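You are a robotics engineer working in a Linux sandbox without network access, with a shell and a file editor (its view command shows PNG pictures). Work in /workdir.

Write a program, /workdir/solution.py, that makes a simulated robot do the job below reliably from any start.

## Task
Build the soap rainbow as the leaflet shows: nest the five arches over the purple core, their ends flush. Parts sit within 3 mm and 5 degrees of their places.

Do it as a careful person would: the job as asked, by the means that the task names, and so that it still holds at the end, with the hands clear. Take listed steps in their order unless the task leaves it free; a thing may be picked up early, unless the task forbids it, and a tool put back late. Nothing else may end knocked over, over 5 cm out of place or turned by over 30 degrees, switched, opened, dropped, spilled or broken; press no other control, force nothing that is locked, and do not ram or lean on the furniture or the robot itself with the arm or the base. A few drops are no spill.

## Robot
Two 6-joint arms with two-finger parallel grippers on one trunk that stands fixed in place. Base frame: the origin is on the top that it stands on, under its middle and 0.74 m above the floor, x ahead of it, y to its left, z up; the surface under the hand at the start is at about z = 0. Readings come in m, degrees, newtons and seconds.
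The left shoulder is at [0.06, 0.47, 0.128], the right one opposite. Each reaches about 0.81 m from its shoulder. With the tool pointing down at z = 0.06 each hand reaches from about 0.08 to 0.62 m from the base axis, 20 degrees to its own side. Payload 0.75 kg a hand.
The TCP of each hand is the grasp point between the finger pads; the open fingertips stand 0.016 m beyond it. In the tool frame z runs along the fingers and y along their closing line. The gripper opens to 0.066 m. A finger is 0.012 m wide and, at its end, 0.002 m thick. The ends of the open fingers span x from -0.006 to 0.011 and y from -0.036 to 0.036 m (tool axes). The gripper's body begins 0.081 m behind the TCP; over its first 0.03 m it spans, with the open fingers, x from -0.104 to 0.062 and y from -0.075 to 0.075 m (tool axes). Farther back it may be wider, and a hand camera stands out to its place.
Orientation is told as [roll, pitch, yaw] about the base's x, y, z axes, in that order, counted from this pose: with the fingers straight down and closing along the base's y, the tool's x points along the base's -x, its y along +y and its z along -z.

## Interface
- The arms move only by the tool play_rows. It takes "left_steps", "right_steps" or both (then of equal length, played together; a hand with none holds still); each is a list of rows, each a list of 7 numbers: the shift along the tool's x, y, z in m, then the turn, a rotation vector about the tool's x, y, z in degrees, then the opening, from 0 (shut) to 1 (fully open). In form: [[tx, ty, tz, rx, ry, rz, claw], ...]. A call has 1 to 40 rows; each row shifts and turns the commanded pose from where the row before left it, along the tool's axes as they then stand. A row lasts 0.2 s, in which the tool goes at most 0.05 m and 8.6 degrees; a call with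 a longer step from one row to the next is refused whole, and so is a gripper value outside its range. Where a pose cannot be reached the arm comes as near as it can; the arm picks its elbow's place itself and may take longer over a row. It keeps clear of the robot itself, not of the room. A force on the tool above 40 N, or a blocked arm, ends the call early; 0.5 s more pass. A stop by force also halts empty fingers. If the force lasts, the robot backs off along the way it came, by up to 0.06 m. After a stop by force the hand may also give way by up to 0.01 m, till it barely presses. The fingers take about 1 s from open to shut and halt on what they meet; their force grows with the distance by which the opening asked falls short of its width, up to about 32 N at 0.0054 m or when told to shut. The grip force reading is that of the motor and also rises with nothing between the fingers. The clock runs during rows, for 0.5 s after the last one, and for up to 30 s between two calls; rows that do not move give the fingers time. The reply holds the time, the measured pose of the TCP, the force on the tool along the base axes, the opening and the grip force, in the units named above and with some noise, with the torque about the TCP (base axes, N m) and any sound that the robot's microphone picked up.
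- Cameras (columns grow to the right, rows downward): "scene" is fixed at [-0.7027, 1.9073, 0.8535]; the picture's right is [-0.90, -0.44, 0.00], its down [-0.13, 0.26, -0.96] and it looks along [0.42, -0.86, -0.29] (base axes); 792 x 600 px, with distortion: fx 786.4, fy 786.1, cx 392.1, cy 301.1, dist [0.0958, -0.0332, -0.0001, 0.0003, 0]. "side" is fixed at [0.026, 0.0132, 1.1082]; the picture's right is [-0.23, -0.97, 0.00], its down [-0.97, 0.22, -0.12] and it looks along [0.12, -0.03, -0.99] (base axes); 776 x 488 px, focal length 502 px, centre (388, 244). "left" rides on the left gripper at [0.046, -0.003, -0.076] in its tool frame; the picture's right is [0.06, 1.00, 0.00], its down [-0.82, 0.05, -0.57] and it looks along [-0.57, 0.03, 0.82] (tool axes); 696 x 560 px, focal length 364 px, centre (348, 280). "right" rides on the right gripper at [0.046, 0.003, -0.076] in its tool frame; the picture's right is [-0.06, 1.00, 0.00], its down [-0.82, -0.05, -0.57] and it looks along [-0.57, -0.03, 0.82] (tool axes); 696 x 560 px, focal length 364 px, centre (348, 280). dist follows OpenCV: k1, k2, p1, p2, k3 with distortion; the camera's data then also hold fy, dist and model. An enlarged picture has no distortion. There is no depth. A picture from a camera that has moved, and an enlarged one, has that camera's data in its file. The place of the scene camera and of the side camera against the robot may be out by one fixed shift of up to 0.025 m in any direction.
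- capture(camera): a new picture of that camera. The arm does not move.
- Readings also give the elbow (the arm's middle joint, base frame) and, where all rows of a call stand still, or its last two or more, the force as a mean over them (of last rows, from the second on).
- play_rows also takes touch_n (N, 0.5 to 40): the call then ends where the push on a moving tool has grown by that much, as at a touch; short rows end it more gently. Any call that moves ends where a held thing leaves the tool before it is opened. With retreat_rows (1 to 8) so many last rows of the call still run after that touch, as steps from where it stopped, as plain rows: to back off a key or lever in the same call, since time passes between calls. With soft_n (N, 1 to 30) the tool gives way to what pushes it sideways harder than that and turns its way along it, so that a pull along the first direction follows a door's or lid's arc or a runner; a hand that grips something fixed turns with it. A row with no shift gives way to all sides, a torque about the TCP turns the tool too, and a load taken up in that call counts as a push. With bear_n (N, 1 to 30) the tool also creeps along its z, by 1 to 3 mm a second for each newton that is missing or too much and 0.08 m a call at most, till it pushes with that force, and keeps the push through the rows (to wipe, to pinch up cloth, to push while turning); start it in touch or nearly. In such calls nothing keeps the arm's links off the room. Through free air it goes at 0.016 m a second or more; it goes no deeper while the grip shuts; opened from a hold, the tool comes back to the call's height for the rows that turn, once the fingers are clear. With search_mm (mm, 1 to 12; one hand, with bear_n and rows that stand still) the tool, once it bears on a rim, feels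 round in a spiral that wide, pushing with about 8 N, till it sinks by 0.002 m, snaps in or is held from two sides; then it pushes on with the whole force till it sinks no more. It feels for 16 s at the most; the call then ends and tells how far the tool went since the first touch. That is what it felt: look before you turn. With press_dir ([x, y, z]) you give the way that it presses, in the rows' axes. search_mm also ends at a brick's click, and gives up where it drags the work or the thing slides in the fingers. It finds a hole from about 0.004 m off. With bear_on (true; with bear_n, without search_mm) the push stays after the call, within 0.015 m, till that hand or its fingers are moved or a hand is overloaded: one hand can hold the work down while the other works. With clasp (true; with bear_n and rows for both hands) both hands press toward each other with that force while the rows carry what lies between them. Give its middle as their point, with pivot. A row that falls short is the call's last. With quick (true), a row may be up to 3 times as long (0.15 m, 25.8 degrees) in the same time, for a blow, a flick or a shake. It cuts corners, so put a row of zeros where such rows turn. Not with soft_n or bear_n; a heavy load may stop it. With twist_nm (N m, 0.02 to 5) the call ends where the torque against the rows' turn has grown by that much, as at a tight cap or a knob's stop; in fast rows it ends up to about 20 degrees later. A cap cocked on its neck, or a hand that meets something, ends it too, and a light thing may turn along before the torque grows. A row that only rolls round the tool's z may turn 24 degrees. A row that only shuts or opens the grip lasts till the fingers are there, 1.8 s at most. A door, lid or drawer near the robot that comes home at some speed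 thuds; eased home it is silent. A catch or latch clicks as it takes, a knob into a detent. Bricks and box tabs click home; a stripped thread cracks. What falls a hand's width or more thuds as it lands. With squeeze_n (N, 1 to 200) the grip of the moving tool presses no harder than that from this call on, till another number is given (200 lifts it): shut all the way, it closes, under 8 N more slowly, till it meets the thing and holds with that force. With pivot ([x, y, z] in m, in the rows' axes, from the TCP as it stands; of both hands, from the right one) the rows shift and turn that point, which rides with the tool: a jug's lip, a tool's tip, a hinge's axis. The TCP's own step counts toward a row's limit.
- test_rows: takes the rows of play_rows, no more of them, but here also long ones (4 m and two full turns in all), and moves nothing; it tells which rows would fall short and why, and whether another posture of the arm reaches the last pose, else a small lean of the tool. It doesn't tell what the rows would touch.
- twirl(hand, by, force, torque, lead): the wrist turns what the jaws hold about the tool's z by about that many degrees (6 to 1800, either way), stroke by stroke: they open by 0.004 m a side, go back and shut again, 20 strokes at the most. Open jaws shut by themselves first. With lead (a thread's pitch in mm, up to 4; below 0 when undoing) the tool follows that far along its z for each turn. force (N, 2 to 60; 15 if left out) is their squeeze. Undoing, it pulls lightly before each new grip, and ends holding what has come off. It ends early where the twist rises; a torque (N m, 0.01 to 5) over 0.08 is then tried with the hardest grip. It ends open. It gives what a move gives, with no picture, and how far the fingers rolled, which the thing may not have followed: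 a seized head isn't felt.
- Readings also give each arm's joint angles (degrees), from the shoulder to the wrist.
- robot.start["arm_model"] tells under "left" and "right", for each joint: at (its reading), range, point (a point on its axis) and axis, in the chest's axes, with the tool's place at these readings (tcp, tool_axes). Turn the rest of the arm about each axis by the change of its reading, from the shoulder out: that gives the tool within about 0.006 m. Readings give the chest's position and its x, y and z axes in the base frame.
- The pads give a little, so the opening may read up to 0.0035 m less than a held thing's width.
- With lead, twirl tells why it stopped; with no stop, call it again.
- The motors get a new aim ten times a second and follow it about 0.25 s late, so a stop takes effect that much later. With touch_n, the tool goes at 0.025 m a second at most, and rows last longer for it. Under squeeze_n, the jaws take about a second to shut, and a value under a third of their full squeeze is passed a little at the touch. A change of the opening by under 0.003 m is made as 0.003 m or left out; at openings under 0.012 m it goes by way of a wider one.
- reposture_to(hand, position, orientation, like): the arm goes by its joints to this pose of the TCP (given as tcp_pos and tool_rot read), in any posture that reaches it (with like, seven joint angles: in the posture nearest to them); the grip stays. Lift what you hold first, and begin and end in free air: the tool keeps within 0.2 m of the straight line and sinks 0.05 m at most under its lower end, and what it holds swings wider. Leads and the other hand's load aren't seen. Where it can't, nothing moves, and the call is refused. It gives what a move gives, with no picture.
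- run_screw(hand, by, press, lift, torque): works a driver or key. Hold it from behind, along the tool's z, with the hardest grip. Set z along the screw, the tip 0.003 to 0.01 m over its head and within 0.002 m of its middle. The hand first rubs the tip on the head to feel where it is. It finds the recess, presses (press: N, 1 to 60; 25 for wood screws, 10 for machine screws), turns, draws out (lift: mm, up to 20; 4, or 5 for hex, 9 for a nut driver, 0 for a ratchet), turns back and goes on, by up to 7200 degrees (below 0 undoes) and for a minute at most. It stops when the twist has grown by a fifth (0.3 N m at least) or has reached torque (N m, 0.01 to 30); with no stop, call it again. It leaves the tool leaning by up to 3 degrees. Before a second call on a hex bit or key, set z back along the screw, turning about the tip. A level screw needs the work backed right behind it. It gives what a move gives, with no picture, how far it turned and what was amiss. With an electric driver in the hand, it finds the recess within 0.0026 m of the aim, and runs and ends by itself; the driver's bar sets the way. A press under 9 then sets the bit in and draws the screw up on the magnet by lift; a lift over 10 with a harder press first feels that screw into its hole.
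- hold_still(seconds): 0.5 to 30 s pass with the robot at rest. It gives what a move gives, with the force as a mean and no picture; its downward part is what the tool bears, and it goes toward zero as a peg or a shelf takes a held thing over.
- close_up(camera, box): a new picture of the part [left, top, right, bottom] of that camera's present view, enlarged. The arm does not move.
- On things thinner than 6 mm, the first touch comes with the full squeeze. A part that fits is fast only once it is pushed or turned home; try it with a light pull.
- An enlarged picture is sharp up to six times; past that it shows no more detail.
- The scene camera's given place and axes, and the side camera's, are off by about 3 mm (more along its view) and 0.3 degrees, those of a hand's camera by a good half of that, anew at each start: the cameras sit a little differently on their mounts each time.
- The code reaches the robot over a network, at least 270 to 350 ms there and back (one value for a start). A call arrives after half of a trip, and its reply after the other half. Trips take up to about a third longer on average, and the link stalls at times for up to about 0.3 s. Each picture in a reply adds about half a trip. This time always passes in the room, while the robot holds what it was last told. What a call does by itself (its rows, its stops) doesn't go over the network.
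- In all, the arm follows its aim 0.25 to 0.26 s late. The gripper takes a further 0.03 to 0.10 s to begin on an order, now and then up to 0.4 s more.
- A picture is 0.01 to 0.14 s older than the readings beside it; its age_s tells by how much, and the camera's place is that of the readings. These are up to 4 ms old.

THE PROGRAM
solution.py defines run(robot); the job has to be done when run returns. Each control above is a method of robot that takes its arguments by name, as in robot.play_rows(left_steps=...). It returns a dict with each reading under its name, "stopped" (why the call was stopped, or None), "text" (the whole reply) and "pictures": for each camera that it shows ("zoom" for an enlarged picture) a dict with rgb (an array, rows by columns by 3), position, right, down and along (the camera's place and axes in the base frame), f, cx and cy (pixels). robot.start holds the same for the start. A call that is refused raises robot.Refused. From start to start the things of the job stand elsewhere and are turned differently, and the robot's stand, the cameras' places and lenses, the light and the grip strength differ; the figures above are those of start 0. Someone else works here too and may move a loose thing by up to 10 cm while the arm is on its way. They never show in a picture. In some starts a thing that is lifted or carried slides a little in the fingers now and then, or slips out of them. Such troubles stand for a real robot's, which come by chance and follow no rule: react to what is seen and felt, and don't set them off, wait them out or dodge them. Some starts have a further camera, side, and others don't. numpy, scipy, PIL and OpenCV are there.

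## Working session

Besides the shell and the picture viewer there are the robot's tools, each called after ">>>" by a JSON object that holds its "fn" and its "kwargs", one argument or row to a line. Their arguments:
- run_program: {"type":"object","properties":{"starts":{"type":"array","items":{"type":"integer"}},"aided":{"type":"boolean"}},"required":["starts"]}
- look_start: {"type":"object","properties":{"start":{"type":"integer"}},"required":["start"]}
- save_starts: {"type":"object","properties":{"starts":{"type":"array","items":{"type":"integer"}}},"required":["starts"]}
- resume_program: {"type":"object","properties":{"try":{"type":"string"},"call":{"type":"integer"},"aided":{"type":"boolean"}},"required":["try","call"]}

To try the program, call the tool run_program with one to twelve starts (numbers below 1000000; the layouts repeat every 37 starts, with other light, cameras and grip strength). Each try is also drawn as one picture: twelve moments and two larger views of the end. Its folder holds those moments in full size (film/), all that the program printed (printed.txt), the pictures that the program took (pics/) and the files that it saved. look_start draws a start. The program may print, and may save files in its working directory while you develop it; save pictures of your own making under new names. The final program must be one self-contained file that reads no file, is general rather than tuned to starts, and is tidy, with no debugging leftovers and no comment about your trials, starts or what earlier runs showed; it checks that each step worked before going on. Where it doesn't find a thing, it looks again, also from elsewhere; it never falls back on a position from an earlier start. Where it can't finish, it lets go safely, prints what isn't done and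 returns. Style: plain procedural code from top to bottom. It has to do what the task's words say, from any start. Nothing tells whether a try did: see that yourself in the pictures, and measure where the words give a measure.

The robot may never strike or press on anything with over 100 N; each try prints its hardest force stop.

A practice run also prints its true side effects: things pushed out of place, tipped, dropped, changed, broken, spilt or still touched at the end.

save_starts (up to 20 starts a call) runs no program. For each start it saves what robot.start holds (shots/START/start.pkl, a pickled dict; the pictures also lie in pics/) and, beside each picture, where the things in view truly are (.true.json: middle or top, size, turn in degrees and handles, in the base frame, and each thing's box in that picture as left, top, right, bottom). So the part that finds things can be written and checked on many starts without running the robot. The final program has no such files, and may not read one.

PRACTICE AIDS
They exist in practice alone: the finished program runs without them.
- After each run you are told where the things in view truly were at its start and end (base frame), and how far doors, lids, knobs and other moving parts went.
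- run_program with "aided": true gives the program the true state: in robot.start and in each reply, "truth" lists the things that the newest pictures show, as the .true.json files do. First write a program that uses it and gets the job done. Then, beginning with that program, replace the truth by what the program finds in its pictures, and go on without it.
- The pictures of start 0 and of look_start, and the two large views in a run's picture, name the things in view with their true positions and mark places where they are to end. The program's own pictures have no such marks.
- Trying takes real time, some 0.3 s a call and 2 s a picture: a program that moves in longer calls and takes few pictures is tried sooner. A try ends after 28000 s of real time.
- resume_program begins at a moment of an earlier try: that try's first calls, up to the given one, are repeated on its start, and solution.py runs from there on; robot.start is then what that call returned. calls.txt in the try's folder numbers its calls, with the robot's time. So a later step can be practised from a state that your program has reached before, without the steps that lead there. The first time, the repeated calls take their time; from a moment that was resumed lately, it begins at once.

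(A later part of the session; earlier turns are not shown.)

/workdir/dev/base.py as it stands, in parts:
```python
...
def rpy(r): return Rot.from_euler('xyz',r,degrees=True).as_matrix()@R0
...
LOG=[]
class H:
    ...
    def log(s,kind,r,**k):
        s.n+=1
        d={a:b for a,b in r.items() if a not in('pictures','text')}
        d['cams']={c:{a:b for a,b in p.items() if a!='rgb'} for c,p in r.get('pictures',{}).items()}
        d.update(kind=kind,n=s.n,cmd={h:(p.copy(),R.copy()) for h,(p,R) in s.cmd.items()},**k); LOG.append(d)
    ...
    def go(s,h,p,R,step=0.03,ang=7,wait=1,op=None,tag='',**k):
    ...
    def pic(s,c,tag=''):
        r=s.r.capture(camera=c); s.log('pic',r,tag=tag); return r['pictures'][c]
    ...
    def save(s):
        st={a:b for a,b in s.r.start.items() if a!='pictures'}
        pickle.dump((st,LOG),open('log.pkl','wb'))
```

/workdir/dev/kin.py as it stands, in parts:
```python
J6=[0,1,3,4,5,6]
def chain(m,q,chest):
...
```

```bash
cd /workdir; ls; ls dev runs; cat dev/base.py dev/kin.py
```

```text
dev
pics
runs
shots
solution.py
start0
v
dev:
an1.py
arches.py
ba.py
base.py
col.py
dims.py
e1.py
e2.py
e3.py
e4.py
e5.py
kin.py
sheet.py
vis0.py

runs:
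003_start5
004_start5
005_start5
006_start12
006_start5
007_start5
008_start5
import numpy as np, pickle, os
from scipy.spatial.transform import Rotation as Rot
R0=np.diag([-1.,1.,-1.])
def rpy(r): return Rot.from_euler('xyz',r,degrees=True).as_matrix()@R0
def torpy(R): return Rot.from_matrix(R@R0).as_euler('xyz',degrees=True)
LOG=[]
class H:
    def __init__(s,robot):
        s.r=robot; s.last=robot.start
        s.cmd={h:(np.array(robot.start[h+'_tcp_pos']),rpy(robot.start[h+'_tool_rot'])) for h in('left','right')}
        s.op={'left':1.,'right':1.}; s.n=0
    def log(s,kind,r,**k):
        s.n+=1
        d={a:b for a,b in r.items() if a not in('pictures','text')}
        d['cams']={c:{a:b for a,b in p.items() if a!='rgb'} for c,p in r.get('pictures',{}).items()}
        d.update(kind=kind,n=s.n,cmd={h:(p.copy(),R.copy()) for h,(p,R) in s.cmd.items()},**k); LOG.append(d)
    def rows(s,h,p,R,step=0.03,ang=7,op=None):
        p0,Rs=s.cmd[h]; rv=Rot.from_matrix(Rs.T@R).as_rotvec()
        n=int(max(1,np.ceil(np.linalg.norm(p-p0)/step),np.ceil(np.degrees(np.linalg.norm(rv))/ang)))
        out=[]
        for i in range(n):
            Ri=Rs@Rot.from_rotvec(rv*i/n).as_matrix()
            out.append([*map(float,Ri.T@(p-p0)/n),*map(float,np.degrees(rv)/n),s.op[h] if op is None else op])
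        return out
    def go(s,h,p,R,step=0.03,ang=7,wait=1,op=None,tag='',**k):
        p=np.array(p,float)
        if op is not None: s.op[h]=op
        rows=s.rows(h,p,R,step,ang)+[[0,0,0,0,0,0,s.op[h]]]*wait
        while rows:
            r=s.r.play_rows(**{h+'_steps':rows[:40]},**k); rows=rows[40:]
            s.cmd[h]=(p,R); s.last=r; s.log('go',r,hand=h,tag=tag)
            if r['stopped']: print('STOP',r['text']); break
        e=np.array(r[h+'_tcp_pos'])-p; er=np.degrees(Rot.from_matrix(rpy(r[h+'_tool_rot'])@R.T).as_rotvec())
        print(s.n,tag,h,np.round(p,4),'err',np.round(e*1e3,1),np.round(er,1),'F',r[h+'_wrist_force'],'op',r[h+'_opening'],r[h+'_finger_force'])
        return r
    def pic(s,c,tag=''):
        r=s.r.capture(camera=c); s.log('pic',r,tag=tag); return r['pictures'][c]
    def zoom(s,c,box,tag=''):
        r=s.r.close_up(camera=c,box=box); s.log('zoom',r,tag=tag); return r['pictures']['zoom']
    def save(s):
        st={a:b for a,b in s.r.start.items() if a!='pictures'}
        pickle.dump((st,LOG),open('log.pkl','wb'))
J6=[0,1,3,4,5,6]
def chain(m,q,chest):
    R=np.eye(3); t=np.zeros(3); ax=[]; pt=[]
    for k,i in enumerate(J6):
        a=np.array(m['axis'][i]); a=a/np.linalg.norm(a); p=np.array(m['point'][i])
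        ax.append(R@a); pt.append(R@p+t+chest)
        Q=Rot.from_rotvec(a*np.radians(q[k]-m['at'][i])).as_matrix()
        t=R@(p-Q@p)+t; R=R@Q
    T=Rot.from_matrix(np.array(m['tool_axes']).T).as_matrix()
    tcp=R@m['tcp']+t+chest; ax=np.array(ax)
    J=np.vstack([np.cross(ax,tcp-np.array(pt)).T,ax.T])
    return tcp,R@T,J
def ik(m,q,chest,p,R):
    q=np.array(q,float)
    for _ in range(12):
        p0,R0_,J=chain(m,q,chest)
        q+=np.degrees(np.linalg.solve(J,np.r_[p-p0,Rot.from_matrix(R@R0_.T).as_rotvec()]))
    return q
```

```bash
cd /workdir; cat dev/vis0.py dev/ba.py dev/arches.py dev/sheet.py | head -400; cat shots/0/pics/000_side.true.json | head -120
```

```text
import numpy as np, cv2, json, pickle, glob, os
from scipy.spatial.transform import Rotation as Rot
from scipy.ndimage import map_coordinates, gaussian_filter1d
def load(f):
    d=json.load(open(f[:-4]+'.json')); d['rgb']=cv2.imread(f)[:,:,::-1].copy()
    d['R']=np.array([d['right'],d['down'],d['along']]).T
    u,_,v=np.linalg.svd(d['R']); d['R']=u@v; d['t']=np.array(d['position']); return d
def proj(d,R,t,P):
    q=(P-t)@R
    return np.stack([d['cx']+d['f']*q[...,0]/q[...,2],d['cy']+d['f']*q[...,1]/q[...,2]],-1)
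import sys; sys.path.insert(0,'/workdir/dev')
from vis0 import *
from scipy.optimize import least_squares
np.set_printoptions(linewidth=200,suppress=True,precision=2)
def feats(d):
    im=cv2.GaussianBlur(d['rgb'].astype(np.float32),(0,0),0.7)+3
    R,G,B=im[...,0],im[...,1],im[...,2]
    return dict(wood=(R-B)/(R+B),mould=(R-G)/(R+G),purple=(B-G)/(R+G+B),lum=im.max(2))
def profile(F,uv,n,L):
    s=np.arange(-L,L+.01,.5); t=n[:,::-1]*[1,-1]
    return s,np.mean([map_coordinates(F,(uv[:,None]+n[:,None]*s[None,:,None]+k*t[:,None]).T[::-1],order=1,mode='nearest').T for k in(-2,-1,0,1,2)],0)
def model(g,cam):
    # returns P, outward normal, kind
    ox,oy,px,py,H,r,zc,l=g
    P=[];N=[];K=[]
    u=np.linspace(-.92,.92,30)
    for k,(a,b) in(('mould',(ox,oy)),('wood',(px,py))):
        for s in(-1,1):
            P+=[[x*a,s*b,H] for x in u]; N+=[[0,s,0]]*len(u); K+=[k]*len(u)
            P+=[[s*a,x*b,H] for x in u[::2]]; N+=[[s,0,0]]*len(u[::2]); K+=[k]*len(u[::2])
    P=np.array(P);N=np.array(N,float);T=np.cross([0,0,1],N);K=np.array(K)
    ok=np.where(K=='mould',((cam-P)*N).sum(1)<0.003,True)
    # core silhouette
    v=np.array([cam[0],cam[2]-zc]); a0=np.arctan2(v[1],v[0]); da=np.arccos(r/np.linalg.norm(v))
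    P2=[];N2=[];T2=[];o2=[]
    for a in(a0-da,a0+da):
        for x in u[::2]:
            P2.append([r*np.cos(a),x*l,zc+r*np.sin(a)]);N2.append([np.cos(a),0,np.sin(a)]);T2.append([0,1,0]);o2.append(0<a<np.pi)
    for s in(-1,1):
        for a in a0+da*np.linspace(-.8,.8,12):
            P2.append([r*np.cos(a),s*l,zc+r*np.sin(a)]);N2.append([0,s,0]);T2.append([-np.sin(a),0,np.cos(a)]);o2.append(s*cam[1]<l and 0<a<np.pi)
    return np.vstack([P,P2]),np.vstack([N,N2]),np.vstack([T,T2]),np.r_[K,['purple']*len(P2)],np.r_[ok,o2]
def measure(d,R,t,g,L):
    P,N,T,K,ok=model(g,t)
    uv=proj(d,R,t,P); tt=proj(d,R,t,P+1e-4*T)-uv; tt/=np.linalg.norm(tt,axis=1)[:,None]
    n=tt[:,::-1]*[1,-1]; n*=np.sign(((proj(d,R,t,P+1e-4*N)-uv)*n).sum(1))[:,None]
    off=np.zeros(len(P)); h,w=d['rgb'].shape[:2]
    ok=ok&(uv>4).all(1)&(uv<[w-4,h-4]).all(1)
    s,lum=profile(d['F']['lum'],uv,n,L); ok&=lum.min(1)>45
    s,pp=profile(d['F']['purple'],uv,n,L); ok&=(K=='purple')|(pp.max(1)<0)
    for k,sg in(('mould',-1),('wood',1),('purple',-1)):
        m=K==k; s,p=profile(d['F'][k],uv[m],n[m],L); gr=sg*np.gradient(p,axis=1)
        i=np.clip(gr.argmax(1),1,len(s)-2); j=np.arange(len(i)); a,b,c=gr[j,i-1],gr[j,i],gr[j,i+1]
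        off[m]=s[i]+.5*np.clip(.5*(a-c)/(a-2*b+c-1e-9),-1,1)
    return uv+n*off[:,None],n,ok,K
def posed(R,t,x): return R@Rot.from_rotvec(x[:3]).as_matrix(),t+x[3:]
def resid(d,R,t,g,m):
    P=model(g,t)[0]; return (((proj(d,R,t,P)-m[0])*m[1]).sum(1))[m[2]]
G0=np.array([.07,.046,.047,.0235,.025,.011,.028,.0225])
def fit(d,R,t,g,Ls=(30,20,12,6,4,3)):
    for L in Ls:
        m=measure(d,R,t,g,L*max(1,d['f']/600))
        x=least_squares(lambda x:np.r_[resid(d,*posed(R,t,x),g,m),x[:3]*L*3,x[3:]*L*10],np.zeros(6),loss='cauchy',f_scale=L/8).x
        R,t=posed(R,t,x)
    return R,t,m
MR=Rot.from_euler('z',-90,degrees=True).as_matrix()
if __name__=='__main__':
    Mt=np.array([.24,-.1,0]); D=[]
    for f in sorted(glob.glob('/workdir/runs/004_start5/pics/*.png'))[4:]:
        d=load(f); d['F']=feats(d); d['cx']-=.5; d['cy']-=.5; d['name']=f[-13:-4]
        R,t=MR.T@d['R'],MR.T@(d['t']-Mt)
        ys,xs=np.nonzero(cv2.erode((d['F']['purple']>.08).astype(np.uint8),np.ones((3,3)))); 
        ray=R@[(np.median(xs)-d['cx'])/d['f'],(np.median(ys)-d['cy'])/d['f'],1]; want=np.array([0,0,.033])-t
        R=Rot.align_vectors([want],[ray])[0].as_matrix()@R
        d['Rm'],d['tm'],d['m']=fit(d,R,t,G0); D.append(d)
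    g=G0.copy()
    for it in range(3):
        free=[1,2,3,5,6,7]
        def fun(x):
            gg=g.copy(); gg[free]+=x[:6]
            return np.concatenate([resid(d,*posed(d['Rm'],d['tm'],x[6+6*i:12+6*i]),gg,d['m']) for i,d in enumerate(D)])
        x=least_squares(fun,np.zeros(6+6*len(D)),loss='cauchy',f_scale=.4,x_scale=1e-3).x
        g[free]+=x[:6]
        for i,d in enumerate(D):
            d['Rm'],d['tm']=posed(d['Rm'],d['tm'],x[6+6*i:12+6*i]); d['m']=measure(d,d['Rm'],d['tm'],g,3*max(1,d['f']/600))
        print(g*1e3)
    ims=[]
    for d in D:
        r=resid(d,d['Rm'],d['tm'],g,d['m']); K=d['m'][3][d['m'][2]]
        Rw,tw=MR@d['Rm'],MR@d['tm']+Mt
        dR=Rw@d['R'].T; 
        tcp=d['t']+d['R']@np.array([0.0,0.0055,0.0885])
        print(d['name'],[ (k,int((K==k).sum()),round(float(np.median(np.abs(r[K==k]))),2)) for k in('mould','wood','purple')],'cam',(tw-d['t'])*1e3,'tcp',(tw+dR@(tcp-d['t'])-tcp)*1e3,'rot',np.degrees(Rot.from_matrix(dR).as_rotvec()))
        im=d['rgb'][:,:,::-1].copy()
        for p in proj(d,d['Rm'],d['tm'],model(g,d['tm'])[0])[d['m'][2]]: cv2.circle(im,tuple(np.round(p).astype(int)),1,(0,255,0),-1)
        cv2.imwrite('/workdir/v/o_'+d['name']+'.png',im)
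ARCHES=[(0, 'blue', 0.262, -0.398, 0.026, -132.0), (0, 'green', 0.233, -0.004, 0.033, 147.0), (0, 'yellow', 0.106, -0.208, 0.04, 40.0), (0, 'orange', 0.202, -0.299, 0.047, 97.0), (0, 'red', 0.351, 0.053, 0.054, -174.0), (1, 'blue', 0.162, -0.231, 0.026, -173.0), (1, 'green', 0.328, -0.105, 0.033, -99.0), (1, 'yellow', 0.316, -0.242, 0.04, 106.0), (1, 'orange', 0.031, -0.148, 0.047, -12.0), (1, 'red', 0.336, 0.088, 0.054, -119.0), (2, 'blue', 0.374, -0.357, 0.026, -141.0), (2, 'green', 0.113, -0.316, 0.033, -78.0), (2, 'yellow', 0.091, -0.11, 0.04, -113.0), (2, 'orange', 0.251, -0.405, 0.047, -160.0), (2, 'red', 0.27, -0.006, 0.054, 145.0), (3, 'blue', 0.326, -0.293, 0.026, 106.0), (3, 'green', 0.101, -0.001, 0.033, -145.0), (3, 'yellow', 0.343, -0.157, 0.04, -89.0), (3, 'orange', 0.161, -0.259, 0.047, 157.0), (3, 'red', 0.358, -0.037, 0.054, 43.0), (4, 'blue', 0.357, -0.22, 0.026, -175.0), (4, 'green', 0.184, 0.059, 0.033, -118.0), (4, 'yellow', 0.088, -0.133, 0.04, -94.0), (4, 'orange', 0.283, -0.328, 0.047, -79.0), (4, 'red', 0.291, 0.088, 0.054, 176.0), (5, 'blue', 0.367, -0.247, 0.026, -2.0), (5, 'green', 0.378, -0.067, 0.033, -110.0), (5, 'yellow', 0.328, 0.052, 0.04, 10.0), (5, 'orange', 0.236, -0.258, 0.047, 172.0), (5, 'red', 0.231, 0.051, 0.054, -98.0), (6, 'blue', 0.194, -0.216, 0.026, -134.0), (6, 'green', 0.191, 0.051, 0.033, -79.0), (6, 'yellow', 0.286, 0.038, 0.04, -180.0), (6, 'orange', 0.335, -0.195, 0.047, -89.0), (6, 'red', 0.384, 0.032, 0.054, 57.0), (7, 'blue', 0.097, -0.003, 0.026, 117.0), (7, 'green', 0.105, 0.12, 0.033, -146.0), (7, 'yellow', 0.359, -0.101, 0.04, 77.0), (7, 'orange', 0.357, -0.316, 0.047, -117.0), (7, 'red', 0.12, -0.113, 0.054, 47.0), (8, 'blue', 0.135, -0.198, 0.026, -32.0), (8, 'green', 0.245, 0.129, 0.033, 1.0), (8, 'yellow', 0.336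, -0.375, 0.04, -165.0), (8, 'orange', 0.182, -0.288, 0.047, 166.0), (8, 'red', 0.106, -0.018, 0.054, -4.0), (9, 'blue', 0.075, -0.118, 0.026, -18.0), (9, 'green', 0.379, -0.004, 0.033, -171.0), (9, 'yellow', 0.124, -0.029, 0.04, 163.0), (9, 'orange', 0.348, -0.177, 0.047, -73.0), (9, 'red', 0.163, 0.1, 0.054, 22.0), (10, 'blue', 0.269, -0.235, 0.026, 4.0), (10, 'green', 0.2, 0.073, 0.033, 61.0), (10, 'yellow', 0.173, -0.321, 0.04, -116.0), (10, 'orange', 0.393, -0.097, 0.047, 3.0), (10, 'red', 0.308, 0.089, 0.054, 75.0), (11, 'blue', 0.353, -0.085, 0.026, -178.0), (11, 'green', 0.365, 0.036, 0.033, -10.0), (11, 'yellow', 0.296, -0.235, 0.04, 72.0), (11, 'orange', 0.327, -0.349, 0.047, 96.0), (11, 'red', 0.257, 0.072, 0.054, 144.0), (12, 'blue', 0.098, -0.04, 0.026, 85.0), (12, 'green', 0.389, 0.021, 0.033, -72.0), (12, 'yellow', 0.147, -0.299, 0.04, -121.0), (12, 'orange', 0.368, -0.11, 0.047, 109.0), (12, 'red', 0.104, -0.143, 0.054, 61.0), (13, 'blue', 0.124, -0.081, 0.026, -73.0), (13, 'green', 0.109, -0.173, 0.033, -82.0), (13, 'yellow', 0.174, -0.249, 0.04, -161.0), (13, 'orange', 0.295, 0.071, 0.047, -130.0), (13, 'red', 0.398, -0.192, 0.054, -63.0), (14, 'blue', 0.283, -0.254, 0.026, -167.0), (14, 'green', 0.27, 0.09, 0.033, 78.0), (14, 'yellow', 0.137, -0.185, 0.04, 123.0), (14, 'orange', 0.247, -0.374, 0.047, 89.0), (14, 'red', 0.357, -0.091, 0.054, 48.0), (15, 'blue', 0.363, -0.305, 0.026, 91.0), (15, 'green', 0.227, 0.076, 0.033, 148.0), (15, 'yellow', 0.387, -0.081, 0.04, 21.0), (15, 'orange', 0.22, -0.341, 0.047, -178.0), (15, 'red', 0.366, 0.035, 0.054, 71.0), (16, 'blue', 0.113, -0.101, 0.026, -23.0), (16, 'green', 0.132, 0.062, 0.033, -141.0), (16, 'yellow', 0.333, -0.266, 0.04, 38.0), (16, 'orange', 0.275, -0.405, 0.047, 21.0), (16, 'red', 0.316, 0.053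, 0.054, -174.0), (17, 'blue', 0.344, -0.057, 0.026, 114.0), (17, 'green', 0.106, -0.004, 0.033, 24.0), (17, 'yellow', 0.303, -0.235, 0.04, -98.0), (17, 'orange', 0.13, -0.211, 0.047, -111.0), (17, 'red', 0.308, 0.098, 0.054, 51.0), (18, 'blue', 0.313, -0.165, 0.026, -23.0), (18, 'green', 0.29, 0.007, 0.033, -16.0), (18, 'yellow', 0.304, -0.29, 0.04, -178.0), (18, 'orange', 0.243, -0.438, 0.047, 72.0), (18, 'red', 0.173, -0.008, 0.054, -19.0), (19, 'blue', 0.379, 0.062, 0.026, -175.0), (19, 'green', 0.134, -0.039, 0.033, -119.0), (19, 'yellow', 0.369, -0.12, 0.04, -57.0), (19, 'orange', 0.337, -0.302, 0.047, -55.0), (19, 'red', 0.312, 0.09, 0.054, -95.0), (20, 'blue', 0.071, -0.086, 0.026, -89.0), (20, 'green', 0.119, -0.011, 0.033, 106.0), (20, 'yellow', 0.362, 0.019, 0.04, 37.0), (20, 'orange', 0.329, -0.32, 0.047, 162.0), (20, 'red', 0.237, 0.079, 0.054, -17.0), (21, 'blue', 0.176, -0.268, 0.026, -46.0), (21, 'green', 0.211, 0.035, 0.033, 148.0), (21, 'yellow', 0.108, 0.027, 0.04, -90.0), (21, 'orange', 0.304, -0.267, 0.047, -98.0), (21, 'red', 0.337, 0.083, 0.054, 160.0), (22, 'blue', 0.128, -0.177, 0.026, -68.0), (22, 'green', 0.151, 0.027, 0.033, 38.0), (22, 'yellow', 0.282, 0.037, 0.04, 29.0), (22, 'orange', 0.36, -0.329, 0.047, 28.0), (22, 'red', 0.237, -0.285, 0.054, 39.0), (23, 'blue', 0.293, -0.358, 0.026, -159.0), (23, 'green', 0.36, -0.243, 0.033, -128.0), (23, 'yellow', 0.39, -0.344, 0.04, 125.0), (23, 'orange', 0.067, -0.175, 0.047, -171.0), (23, 'red', 0.385, -0.093, 0.054, -168.0), (24, 'blue', 0.224, 0.008, 0.026, 99.0), (24, 'green', 0.326, 0.0, 0.033, 122.0), (24, 'yellow', 0.364, -0.211, 0.04, 47.0), (24, 'orange', 0.205, -0.314, 0.047, 44.0), (24, 'red', 0.039, -0.204, 0.054, -139.0), (25, 'blue', 0.221, -0.292, 0.026, -106.0), (25, 'green', 0.353,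 0.068, 0.033, -62.0), (25, 'yellow', 0.153, 0.051, 0.04, -85.0), (25, 'orange', 0.343, -0.277, 0.047, 135.0), (25, 'red', 0.104, -0.079, 0.054, -62.0), (26, 'blue', 0.027, -0.32, 0.026, -22.0), (26, 'green', 0.083, -0.076, 0.033, 118.0), (26, 'yellow', 0.196, -0.335, 0.04, 167.0), (26, 'orange', 0.272, -0.357, 0.047, 94.0), (26, 'red', 0.323, -0.189, 0.054, 113.0), (27, 'blue', 0.077, -0.155, 0.026, -13.0), (27, 'green', 0.123, 0.035, 0.033, -158.0), (27, 'yellow', 0.381, -0.172, 0.04, 12.0), (27, 'orange', 0.283, -0.246, 0.047, -144.0), (27, 'red', 0.341, 0.047, 0.054, 150.0), (28, 'blue', 0.142, -0.283, 0.026, 99.0), (28, 'green', 0.158, 0.096, 0.033, 120.0), (28, 'yellow', 0.354, 0.033, 0.04, 102.0), (28, 'orange', 0.293, -0.262, 0.047, 56.0), (28, 'red', 0.109, -0.015, 0.054, -77.0), (29, 'blue', 0.338, -0.229, 0.026, 120.0), (29, 'green', 0.282, -0.32, 0.033, -125.0), (29, 'yellow', 0.133, -0.171, 0.04, -100.0), (29, 'orange', 0.133, -0.312, 0.047, 94.0), (29, 'red', 0.202, 0.085, 0.054, -76.0), (30, 'blue', 0.18, -0.295, 0.026, -151.0), (30, 'green', 0.075, -0.262, 0.033, 8.0), (30, 'yellow', 0.283, -0.358, 0.04, 143.0), (30, 'orange', 0.391, -0.275, 0.047, 72.0), (30, 'red', 0.258, 0.032, 0.054, 113.0), (31, 'blue', 0.386, 0.013, 0.026, -50.0), (31, 'green', 0.101, -0.02, 0.033, -34.0), (31, 'yellow', 0.296, -0.303, 0.04, 21.0), (31, 'orange', 0.087, -0.246, 0.047, 169.0), (31, 'red', 0.294, -0.001, 0.054, 81.0), (32, 'blue', 0.321, 0.093, 0.026, -18.0), (32, 'green', 0.372, -0.088, 0.033, -90.0), (32, 'yellow', 0.069, -0.166, 0.04, -76.0), (32, 'orange', 0.351, -0.313, 0.047, -75.0), (32, 'red', 0.215, 0.057, 0.054, -177.0), (33, 'blue', 0.286, -0.288, 0.026, 15.0), (33, 'green', 0.165, 0.117, 0.033, -86.0), (33, 'yellow', 0.108, 0.033, 0.04, 65.0), (33, 'orange',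 0.083, -0.094, 0.047, 140.0), (33, 'red', 0.353, -0.034, 0.054, -48.0), (34, 'blue', 0.242, -0.345, 0.026, 92.0), (34, 'green', 0.085, -0.062, 0.033, -80.0), (34, 'yellow', 0.224, -0.031, 0.04, -152.0), (34, 'orange', 0.116, -0.198, 0.047, 150.0), (34, 'red', 0.334, -0.019, 0.054, 33.0), (35, 'blue', 0.339, -0.284, 0.026, -21.0), (35, 'green', 0.342, -0.141, 0.033, -50.0), (35, 'yellow', 0.265, 0.064, 0.04, -145.0), (35, 'orange', 0.235, -0.264, 0.047, 143.0), (35, 'red', 0.135, -0.122, 0.054, -82.0), (36, 'blue', 0.147, -0.145, 0.026, 42.0), (36, 'green', 0.128, -0.003, 0.033, 2.0), (36, 'yellow', 0.34, 0.043, 0.04, 6.0), (36, 'orange', 0.262, -0.28, 0.047, -117.0), (36, 'red', 0.234, 0.095, 0.054, -180.0)]
import sys,cv2,numpy as np,os
def sheet(files,name,cols=3,w=620):
    ims=[]
    for f in files:
        im=cv2.imread(f); hgt=int(w*560/696)
        s=min(w/im.shape[1],hgt/im.shape[0]); im=cv2.resize(im,None,fx=s,fy=s,interpolation=cv2.INTER_AREA)
        o=np.zeros((hgt,w,3),np.uint8); o[:im.shape[0],:im.shape[1]]=im[:hgt,:w]
        cv2.putText(o,os.path.basename(f)[:-4],(5,hgt-8),0,0.6,(0,255,255),2); ims.append(o)
    while len(ims)%cols: ims.append(ims[0]*0)
    cv2.imwrite(name,np.vstack([np.hstack(ims[i:i+cols]) for i in range(0,len(ims),cols)]))
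if __name__=='__main__':
    sheet(sys.argv[3:],'/workdir/v/s.png',int(sys.argv[1]),int(sys.argv[2]))
{"time_s": 0.0, "things": [{"name": "blue soap arch", "centre": [0.262, -0.398, 0.013], "size": [0.036, 0.045, 0.026], "yaw": -132.0, "tilt": 0, "foot_top_z": [0.0, 0.026], "box": [535, 150, 559, 176]}, {"name": "green soap arch", "centre": [0.233, -0.004, 0.017], "size": [0.05, 0.045, 0.033], "yaw": 147.0, "tilt": 0, "foot_top_z": [0.0, 0.033], "box": [366, 201, 393, 229]}, {"name": "yellow soap arch", "centre": [0.106, -0.208, 0.02], "size": [0.064, 0.045, 0.04], "yaw": 40.0, "tilt": 0, "foot_top_z": [0.0, 0.04], "box": [465, 232, 500, 266]}, {"name": "orange soap arch", "centre": [0.202, -0.299, 0.024], "size": [0.078, 0.045, 0.047], "yaw": 97.0, "tilt": 0, "foot_top_z": [0.0, 0.047], "box": [491, 182, 532, 214]}, {"name": "red soap arch", "centre": [0.351, 0.053, 0.027], "size": [0.092, 0.045, 0.054], "yaw": -174.0, "tilt": 0, "foot_top_z": [0.0, 0.054], "box": [327, 147, 359, 193]}, {"name": "green letter block", "centre": [0.315, 0.4, 0.021], "size": [0.014, 0.028, 0.029], "yaw": -90.0, "tilt": 0, "foot_top_z": [0.006, 0.035], "box": [185, 213, 198, 227]}, {"name": "purple letter block", "centre": [0.315, 0.37, 0.021], "size": [0.017, 0.028, 0.029], "yaw": -90.0, "tilt": 0, "foot_top_z": [0.006, 0.035], "box": [198, 210, 212, 224]}, {"name": "stamp leaflet", "centre": [0.529, 0.31, 0.133], "size": [0.42, 0.193, 0.265], "yaw": -90.0, "tilt": 0, "foot_top_z": [0.0, 0.265], "box": [44, 13, 315, 182]}, {"name": "orange letter block", "centre": [0.315, 0.34, 0.021], "size": [0.014, 0.028, 0.029], "yaw": -90.0, "tilt": 0, "foot_top_z": [0.006, 0.035], "box": [212, 207, 224, 220]}, {"name": "blue letter block", "centre": [0.315, 0.31, 0.021], "size": [0.014, 0.028, 0.029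], "yaw": -90.0, "tilt": 0, "foot_top_z": [0.006, 0.035], "box": [226, 204, 238, 217]}, {"name": "letter rack", "centre": [0.315, 0.31, 0.006], "size": [0.216, 0.044, 0.012], "yaw": -90.0, "tilt": 0, "foot_top_z": [0.0, 0.012], "box": [183, 190, 284, 232]}, {"name": "yellow letter block", "centre": [0.315, 0.28, 0.021], "size": [0.01, 0.028, 0.029], "yaw": -90.0, "tilt": 0, "foot_top_z": [0.006, 0.035], "box": [241, 201, 250, 214]}, {"name": "red letter block", "centre": [0.315, 0.25, 0.021], "size": [0.013, 0.028, 0.029], "yaw": -90.0, "tilt": 0, "foot_top_z": [0.006, 0.035], "box": [253, 198, 264, 211]}, {"name": "soap stamp body", "centre": [0.217, 0.31, 0.02], "size": [0.21, 0.044, 0.04], "yaw": -90.0, "tilt": 0, "foot_top_z": [0.0, 0.04], "box": [191, 232, 291, 274]}, {"name": "rainbow mould", "centre": [0.24, -0.15, 0.02], "size": [0.14, 0.092, 0.039], "yaw": -90.0, "tilt": 0, "foot_top_z": [0.0, 0.039], "box": [407, 169, 479, 224]}, {"name": "teal letter block", "centre": [0.315, 0.22, 0.021], "size": [0.013, 0.028, 0.029], "yaw": -90.0, "tilt": 0, "foot_top_z": [0.006, 0.035], "box": [267, 194, 277, 208]}]}
```

View /workdir/start0/pics/000_side.png

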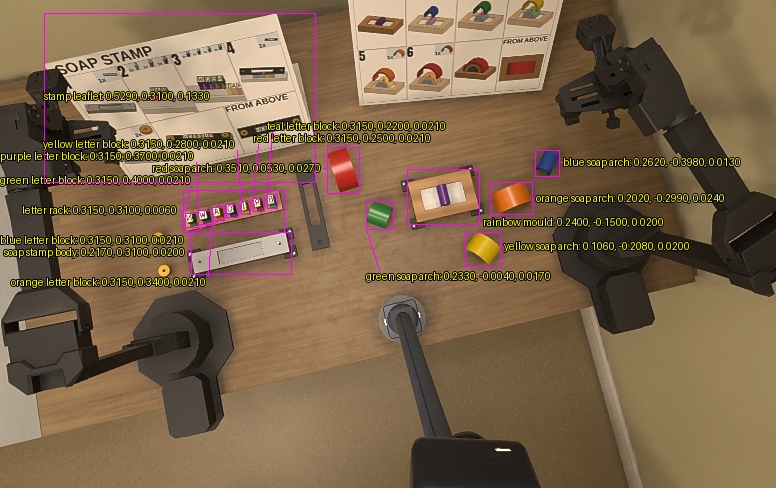

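```bash
cd /workdir; ls runs/004_start5/pics | head -80; cat dev/e5.py; python3 dev/sheet.py 3 560 $(ls runs/004_start5/pics/*.png | sed -n '5,13p')
```

```text
000_left.json
000_left.png
000_right.json
000_right.png
000_scene.json
000_scene.png
000_side.json
000_side.png
004_right.json
004_right.png
010_right.json
010_right.png
012_right.json
012_right.png
101_right.json
101_right.png
102_zoom.json
102_zoom.png
104_right.json
104_right.png
107_right.json
107_right.png
109_right.json
109_right.png
110_zoom.json
110_zoom.png
113_right.json
113_right.png
115_right.json
115_right.png
118_right.json
118_right.png
120_right.json
120_right.png
import re
def test(h,hand,poses):
    rows=[]; p0,Rs=h.cmd[hand]
    for p,R in poses:
        p=np.array(p,float); rows.append([*map(float,Rs.T@(p-p0)),*map(float,np.degrees(Rot.from_matrix(Rs.T@R).as_rotvec())),1]); p0,Rs=p,R
    return h.r.test_rows(**{hand+'_steps':rows})['text']
def run(robot):
    h=H(robot)
    h.go('left',[0.28,0.42,0.28],rpy([0,0,0]))
    h.go('right',[0.28,-0.3,0.2],rpy([0,0,0]))
    Y=[-.36,-.3,-.24,-.18,-.12,-.06,0,.04]
    print('y',Y)
    for z,rx,ry,yaw in[(.035,0,0,0),(.035,0,0,90),(.06,0,0,0),(.09,0,0,0),(.13,0,0,0),(.2,0,0,0),(.3,0,0,0),(.035,0,10,0),(.035,0,20,0),(.035,0,30,0),(.035,0,45,0),(.09,0,20,0),(.035,20,0,0),(.035,-20,0,0),(.035,40,0,0),(.035,-40,0,0),(.035,30,15,0),(.035,-30,15,0)]:
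        o=[]
        R=Rot.from_rotvec([rx,ry,0],degrees=True).as_matrix()@rpy([0,0,yaw])
        for y in Y:
            t=test(h,'right',[([.24,y,z],R),([-.06,y,z],R)])
            m=re.search(r'\(row (\d): (.*?); short by ([\d.]+)',t)
            o.append('  free ' if not m else '%s%6.3f'%({'1':'!','2':''}[m.group(1)]+('b' if 'body' in m.group(2) else 's' if 'stretch' in m.group(2) else 'j' if 'joint' in m.group(2) else '?'),-.06+float(m.group(3))))
        print('%5.3f %3d %3d %3d'%(z,rx,ry,yaw),' '.join(o))
```

View /workdir/v/s.png

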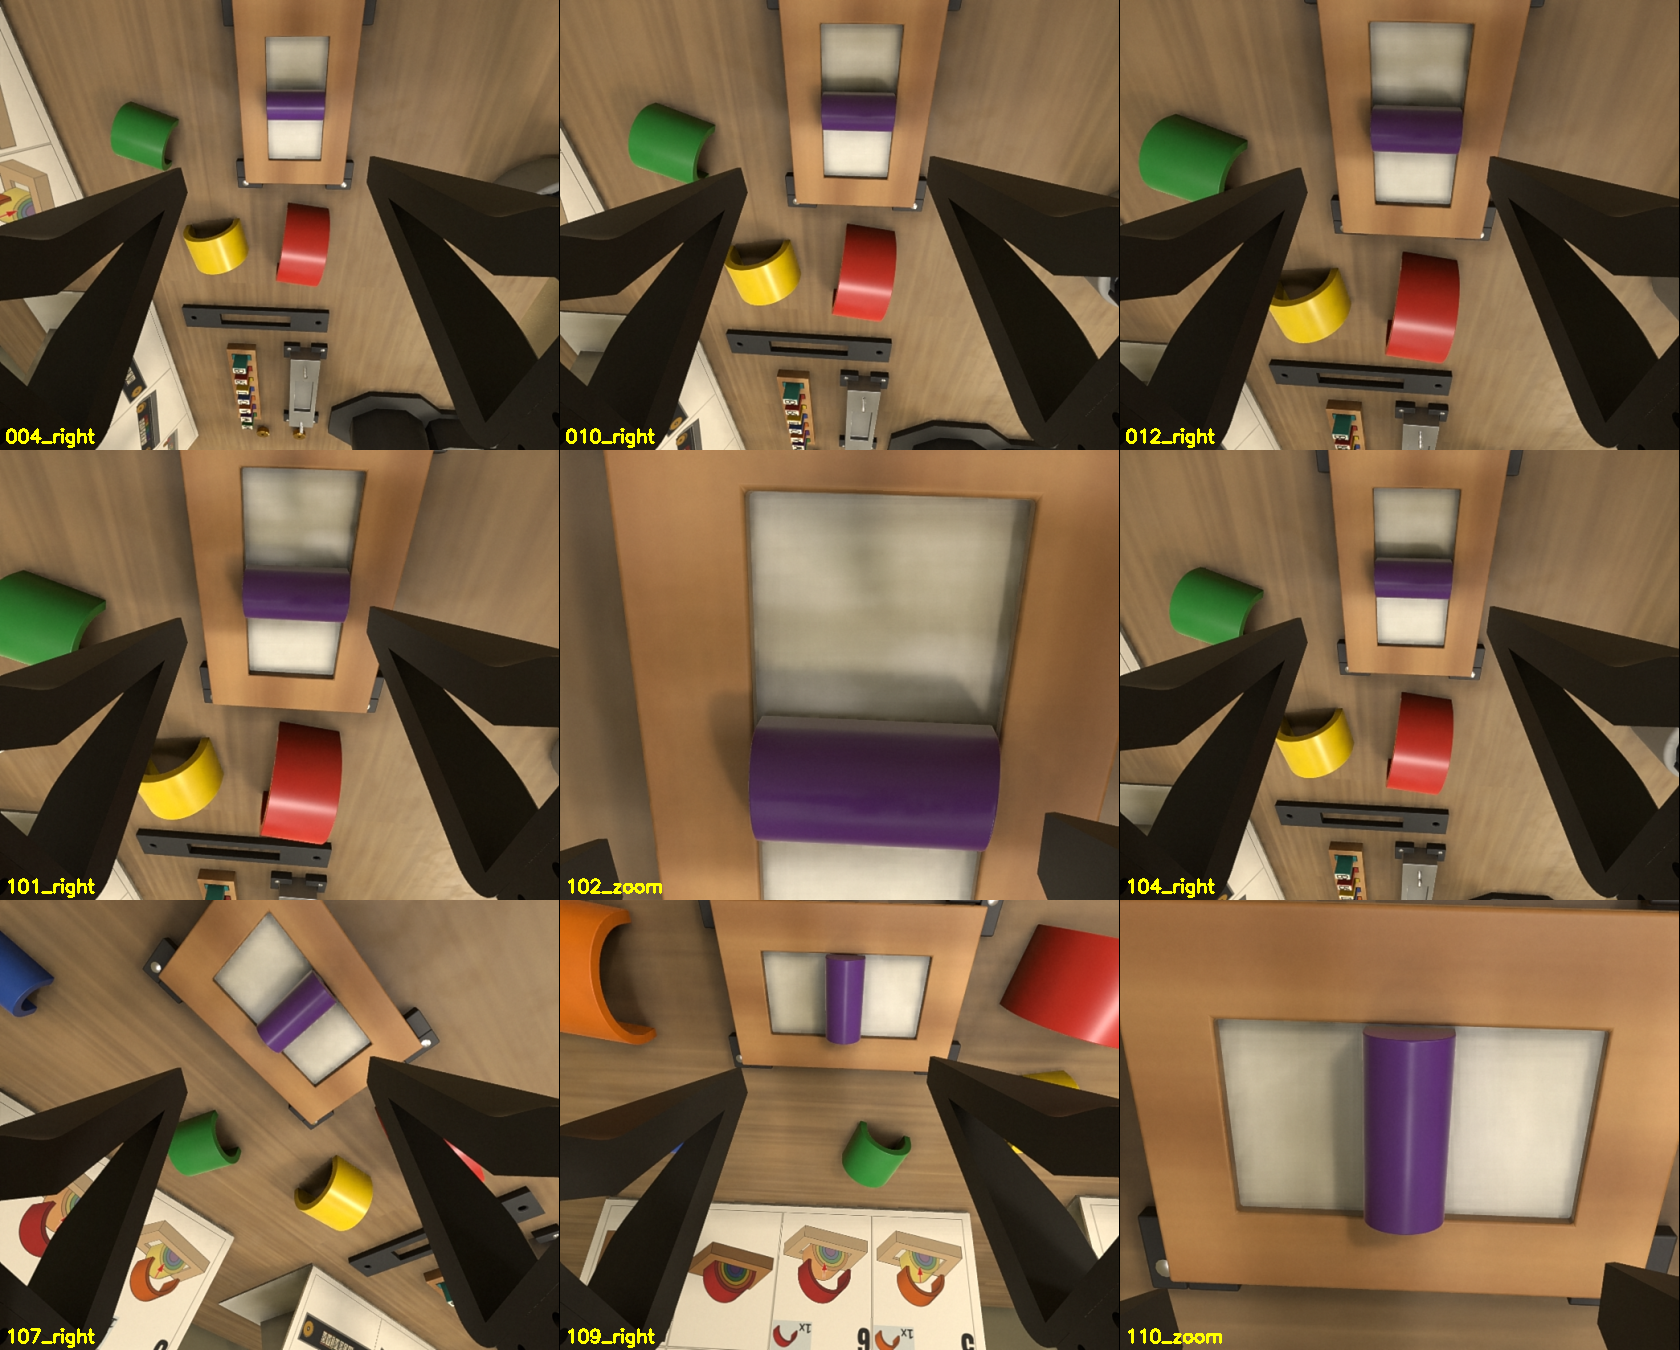

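```bash
cd /workdir; cat > dev/h2.py <<'EOF'
CH=np.array([0,0,.128])
DB=np.array([.38,.7,-.65,.5,.55,.6])
def rowsto(p0,R0_,poses,op):
    out=[]
    for p,R in poses:
        out.append([*map(float,R0_.T@(p-p0)),*map(float,np.degrees(Rot.from_matrix(R0_.T@R).as_rotvec())),op]); p0,R0_=p,R
    return out
def dith(h,hand,p,R,amps=np.linspace(1.6,0.5,8),rep=2,tag='dith'):
    m=h.r.start['arm_model'][hand]; q=np.array(h.last[hand+'_joint angles'])[J6]
    J=chain(m,q,CH)[2]; d=J@np.radians(DB); poses=[]
    for i,a in enumerate(amps):
        a=a*(-1)**i; poses+=[(p+a*d[:3],Rot.from_rotvec(a*d[3:]).as_matrix()@R)]*rep
    poses+=[(p,R)]*2
    r=h.r.play_rows(**{hand+'_steps':rowsto(*h.cmd[hand],poses,h.op[hand])}); h.cmd[hand]=(p,R); h.last=r; h.log('go',r,hand=hand,tag=tag)
    e=np.array(r[hand+'_tcp_pos'])-p; er=np.degrees(Rot.from_matrix(rpy(r[hand+'_tool_rot'])@R.T).as_rotvec())
    print(h.n,tag,np.round(p,4),'err',np.round(e*1e3,1),np.round(er,1),r['stopped'] or '')
    return e,er
def thing(r,name):
    for t in r['truth']:
        if name in t['name']: return t
def tru(h,name,tag=''):
    h.pic('right',tag); t=thing(LOG[-1],name)
    print('   ',h.n,tag,t and (t['centre'],t['yaw'],t['tilt'],t['foot_top_z'])); return t
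def rv(v): return Rot.from_rotvec(v,degrees=True).as_matrix()
def wrap(a,m=180): return (a+m/2)%m-m/2
EOF
cat > dev/e6.py <<'EOF'
def run(robot):
    h=H(robot); E=rv([-2,-2.9,4.5])
    h.go('left',[0.28,0.42,0.28],rpy([0,0,0]))
    M=thing(robot.start,'mould')['centre']
    for name in('blue','green','yellow','orange','red'):
        t=thing(robot.start,name+' soap'); c=np.array(t['centre']); Ht=t['size'][2]
        yaw=wrap(t['yaw']-45)+45
        tilt=rv([0,0,0]) if name!='yellow' else rv([8,-4,0])
        R=E.T@tilt@rpy([0,0,yaw]); g=np.array([c[0],c[1],Ht+.009])
        h.go('right',[*h.cmd['right'][0][:2],.13],h.cmd['right'][1],op=1)
        h.go('right',[c[0],c[1],.13],R); tru(h,name+' soap','high')
        h.go('right',g+[0,0,.025],R); e,er=dith(h,'right',g+[0,0,.025],R); tru(h,name+' soap','hover')
        R=rv(-er)@R; g=g-e
        e,er=dith(h,'right',g,R); tru(h,name+' soap','down')
        h.go('right',g,R,op=0,wait=4,squeeze_n=20,tag='shut'); tru(h,name+' soap','shut')
        h.go('right',g+[0,0,.08],R,tag='lift'); t=tru(h,name+' soap','lift')
        R=E.T@tilt.T@tilt@rpy([0,0,90]); p=np.array([M[0],M[1],.02+Ht+.009+.04])
        h.go('right',p+[0,0,.02],R,tag='over')
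        for dz in(.04,.02,.008):
            p[2]=.02+Ht+.009+dz
            dith(h,'right',p.copy(),R); t=tru(h,name+' soap','al%g'%dz)
            if t:
                p[:2]+=np.array(M[:2])-t['centre'][:2]; R=rv([0,0,-wrap(t['yaw']-90)])@R
        p[2]-=.012
        h.go('right',p.copy(),R,step=.002,tag='set'); tru(h,name+' soap','set')
        h.go('right',p.copy(),R,op=.85,wait=3,tag='open'); tru(h,name+' soap','open')
        h.go('right',p+[0,0,.04],R,tag='up'); tru(h,name+' soap','up')
        h.save()
EOF
cat dev/base.py dev/kin.py dev/h2.py dev/e6.py > solution.py
```

```text
(no output)
```

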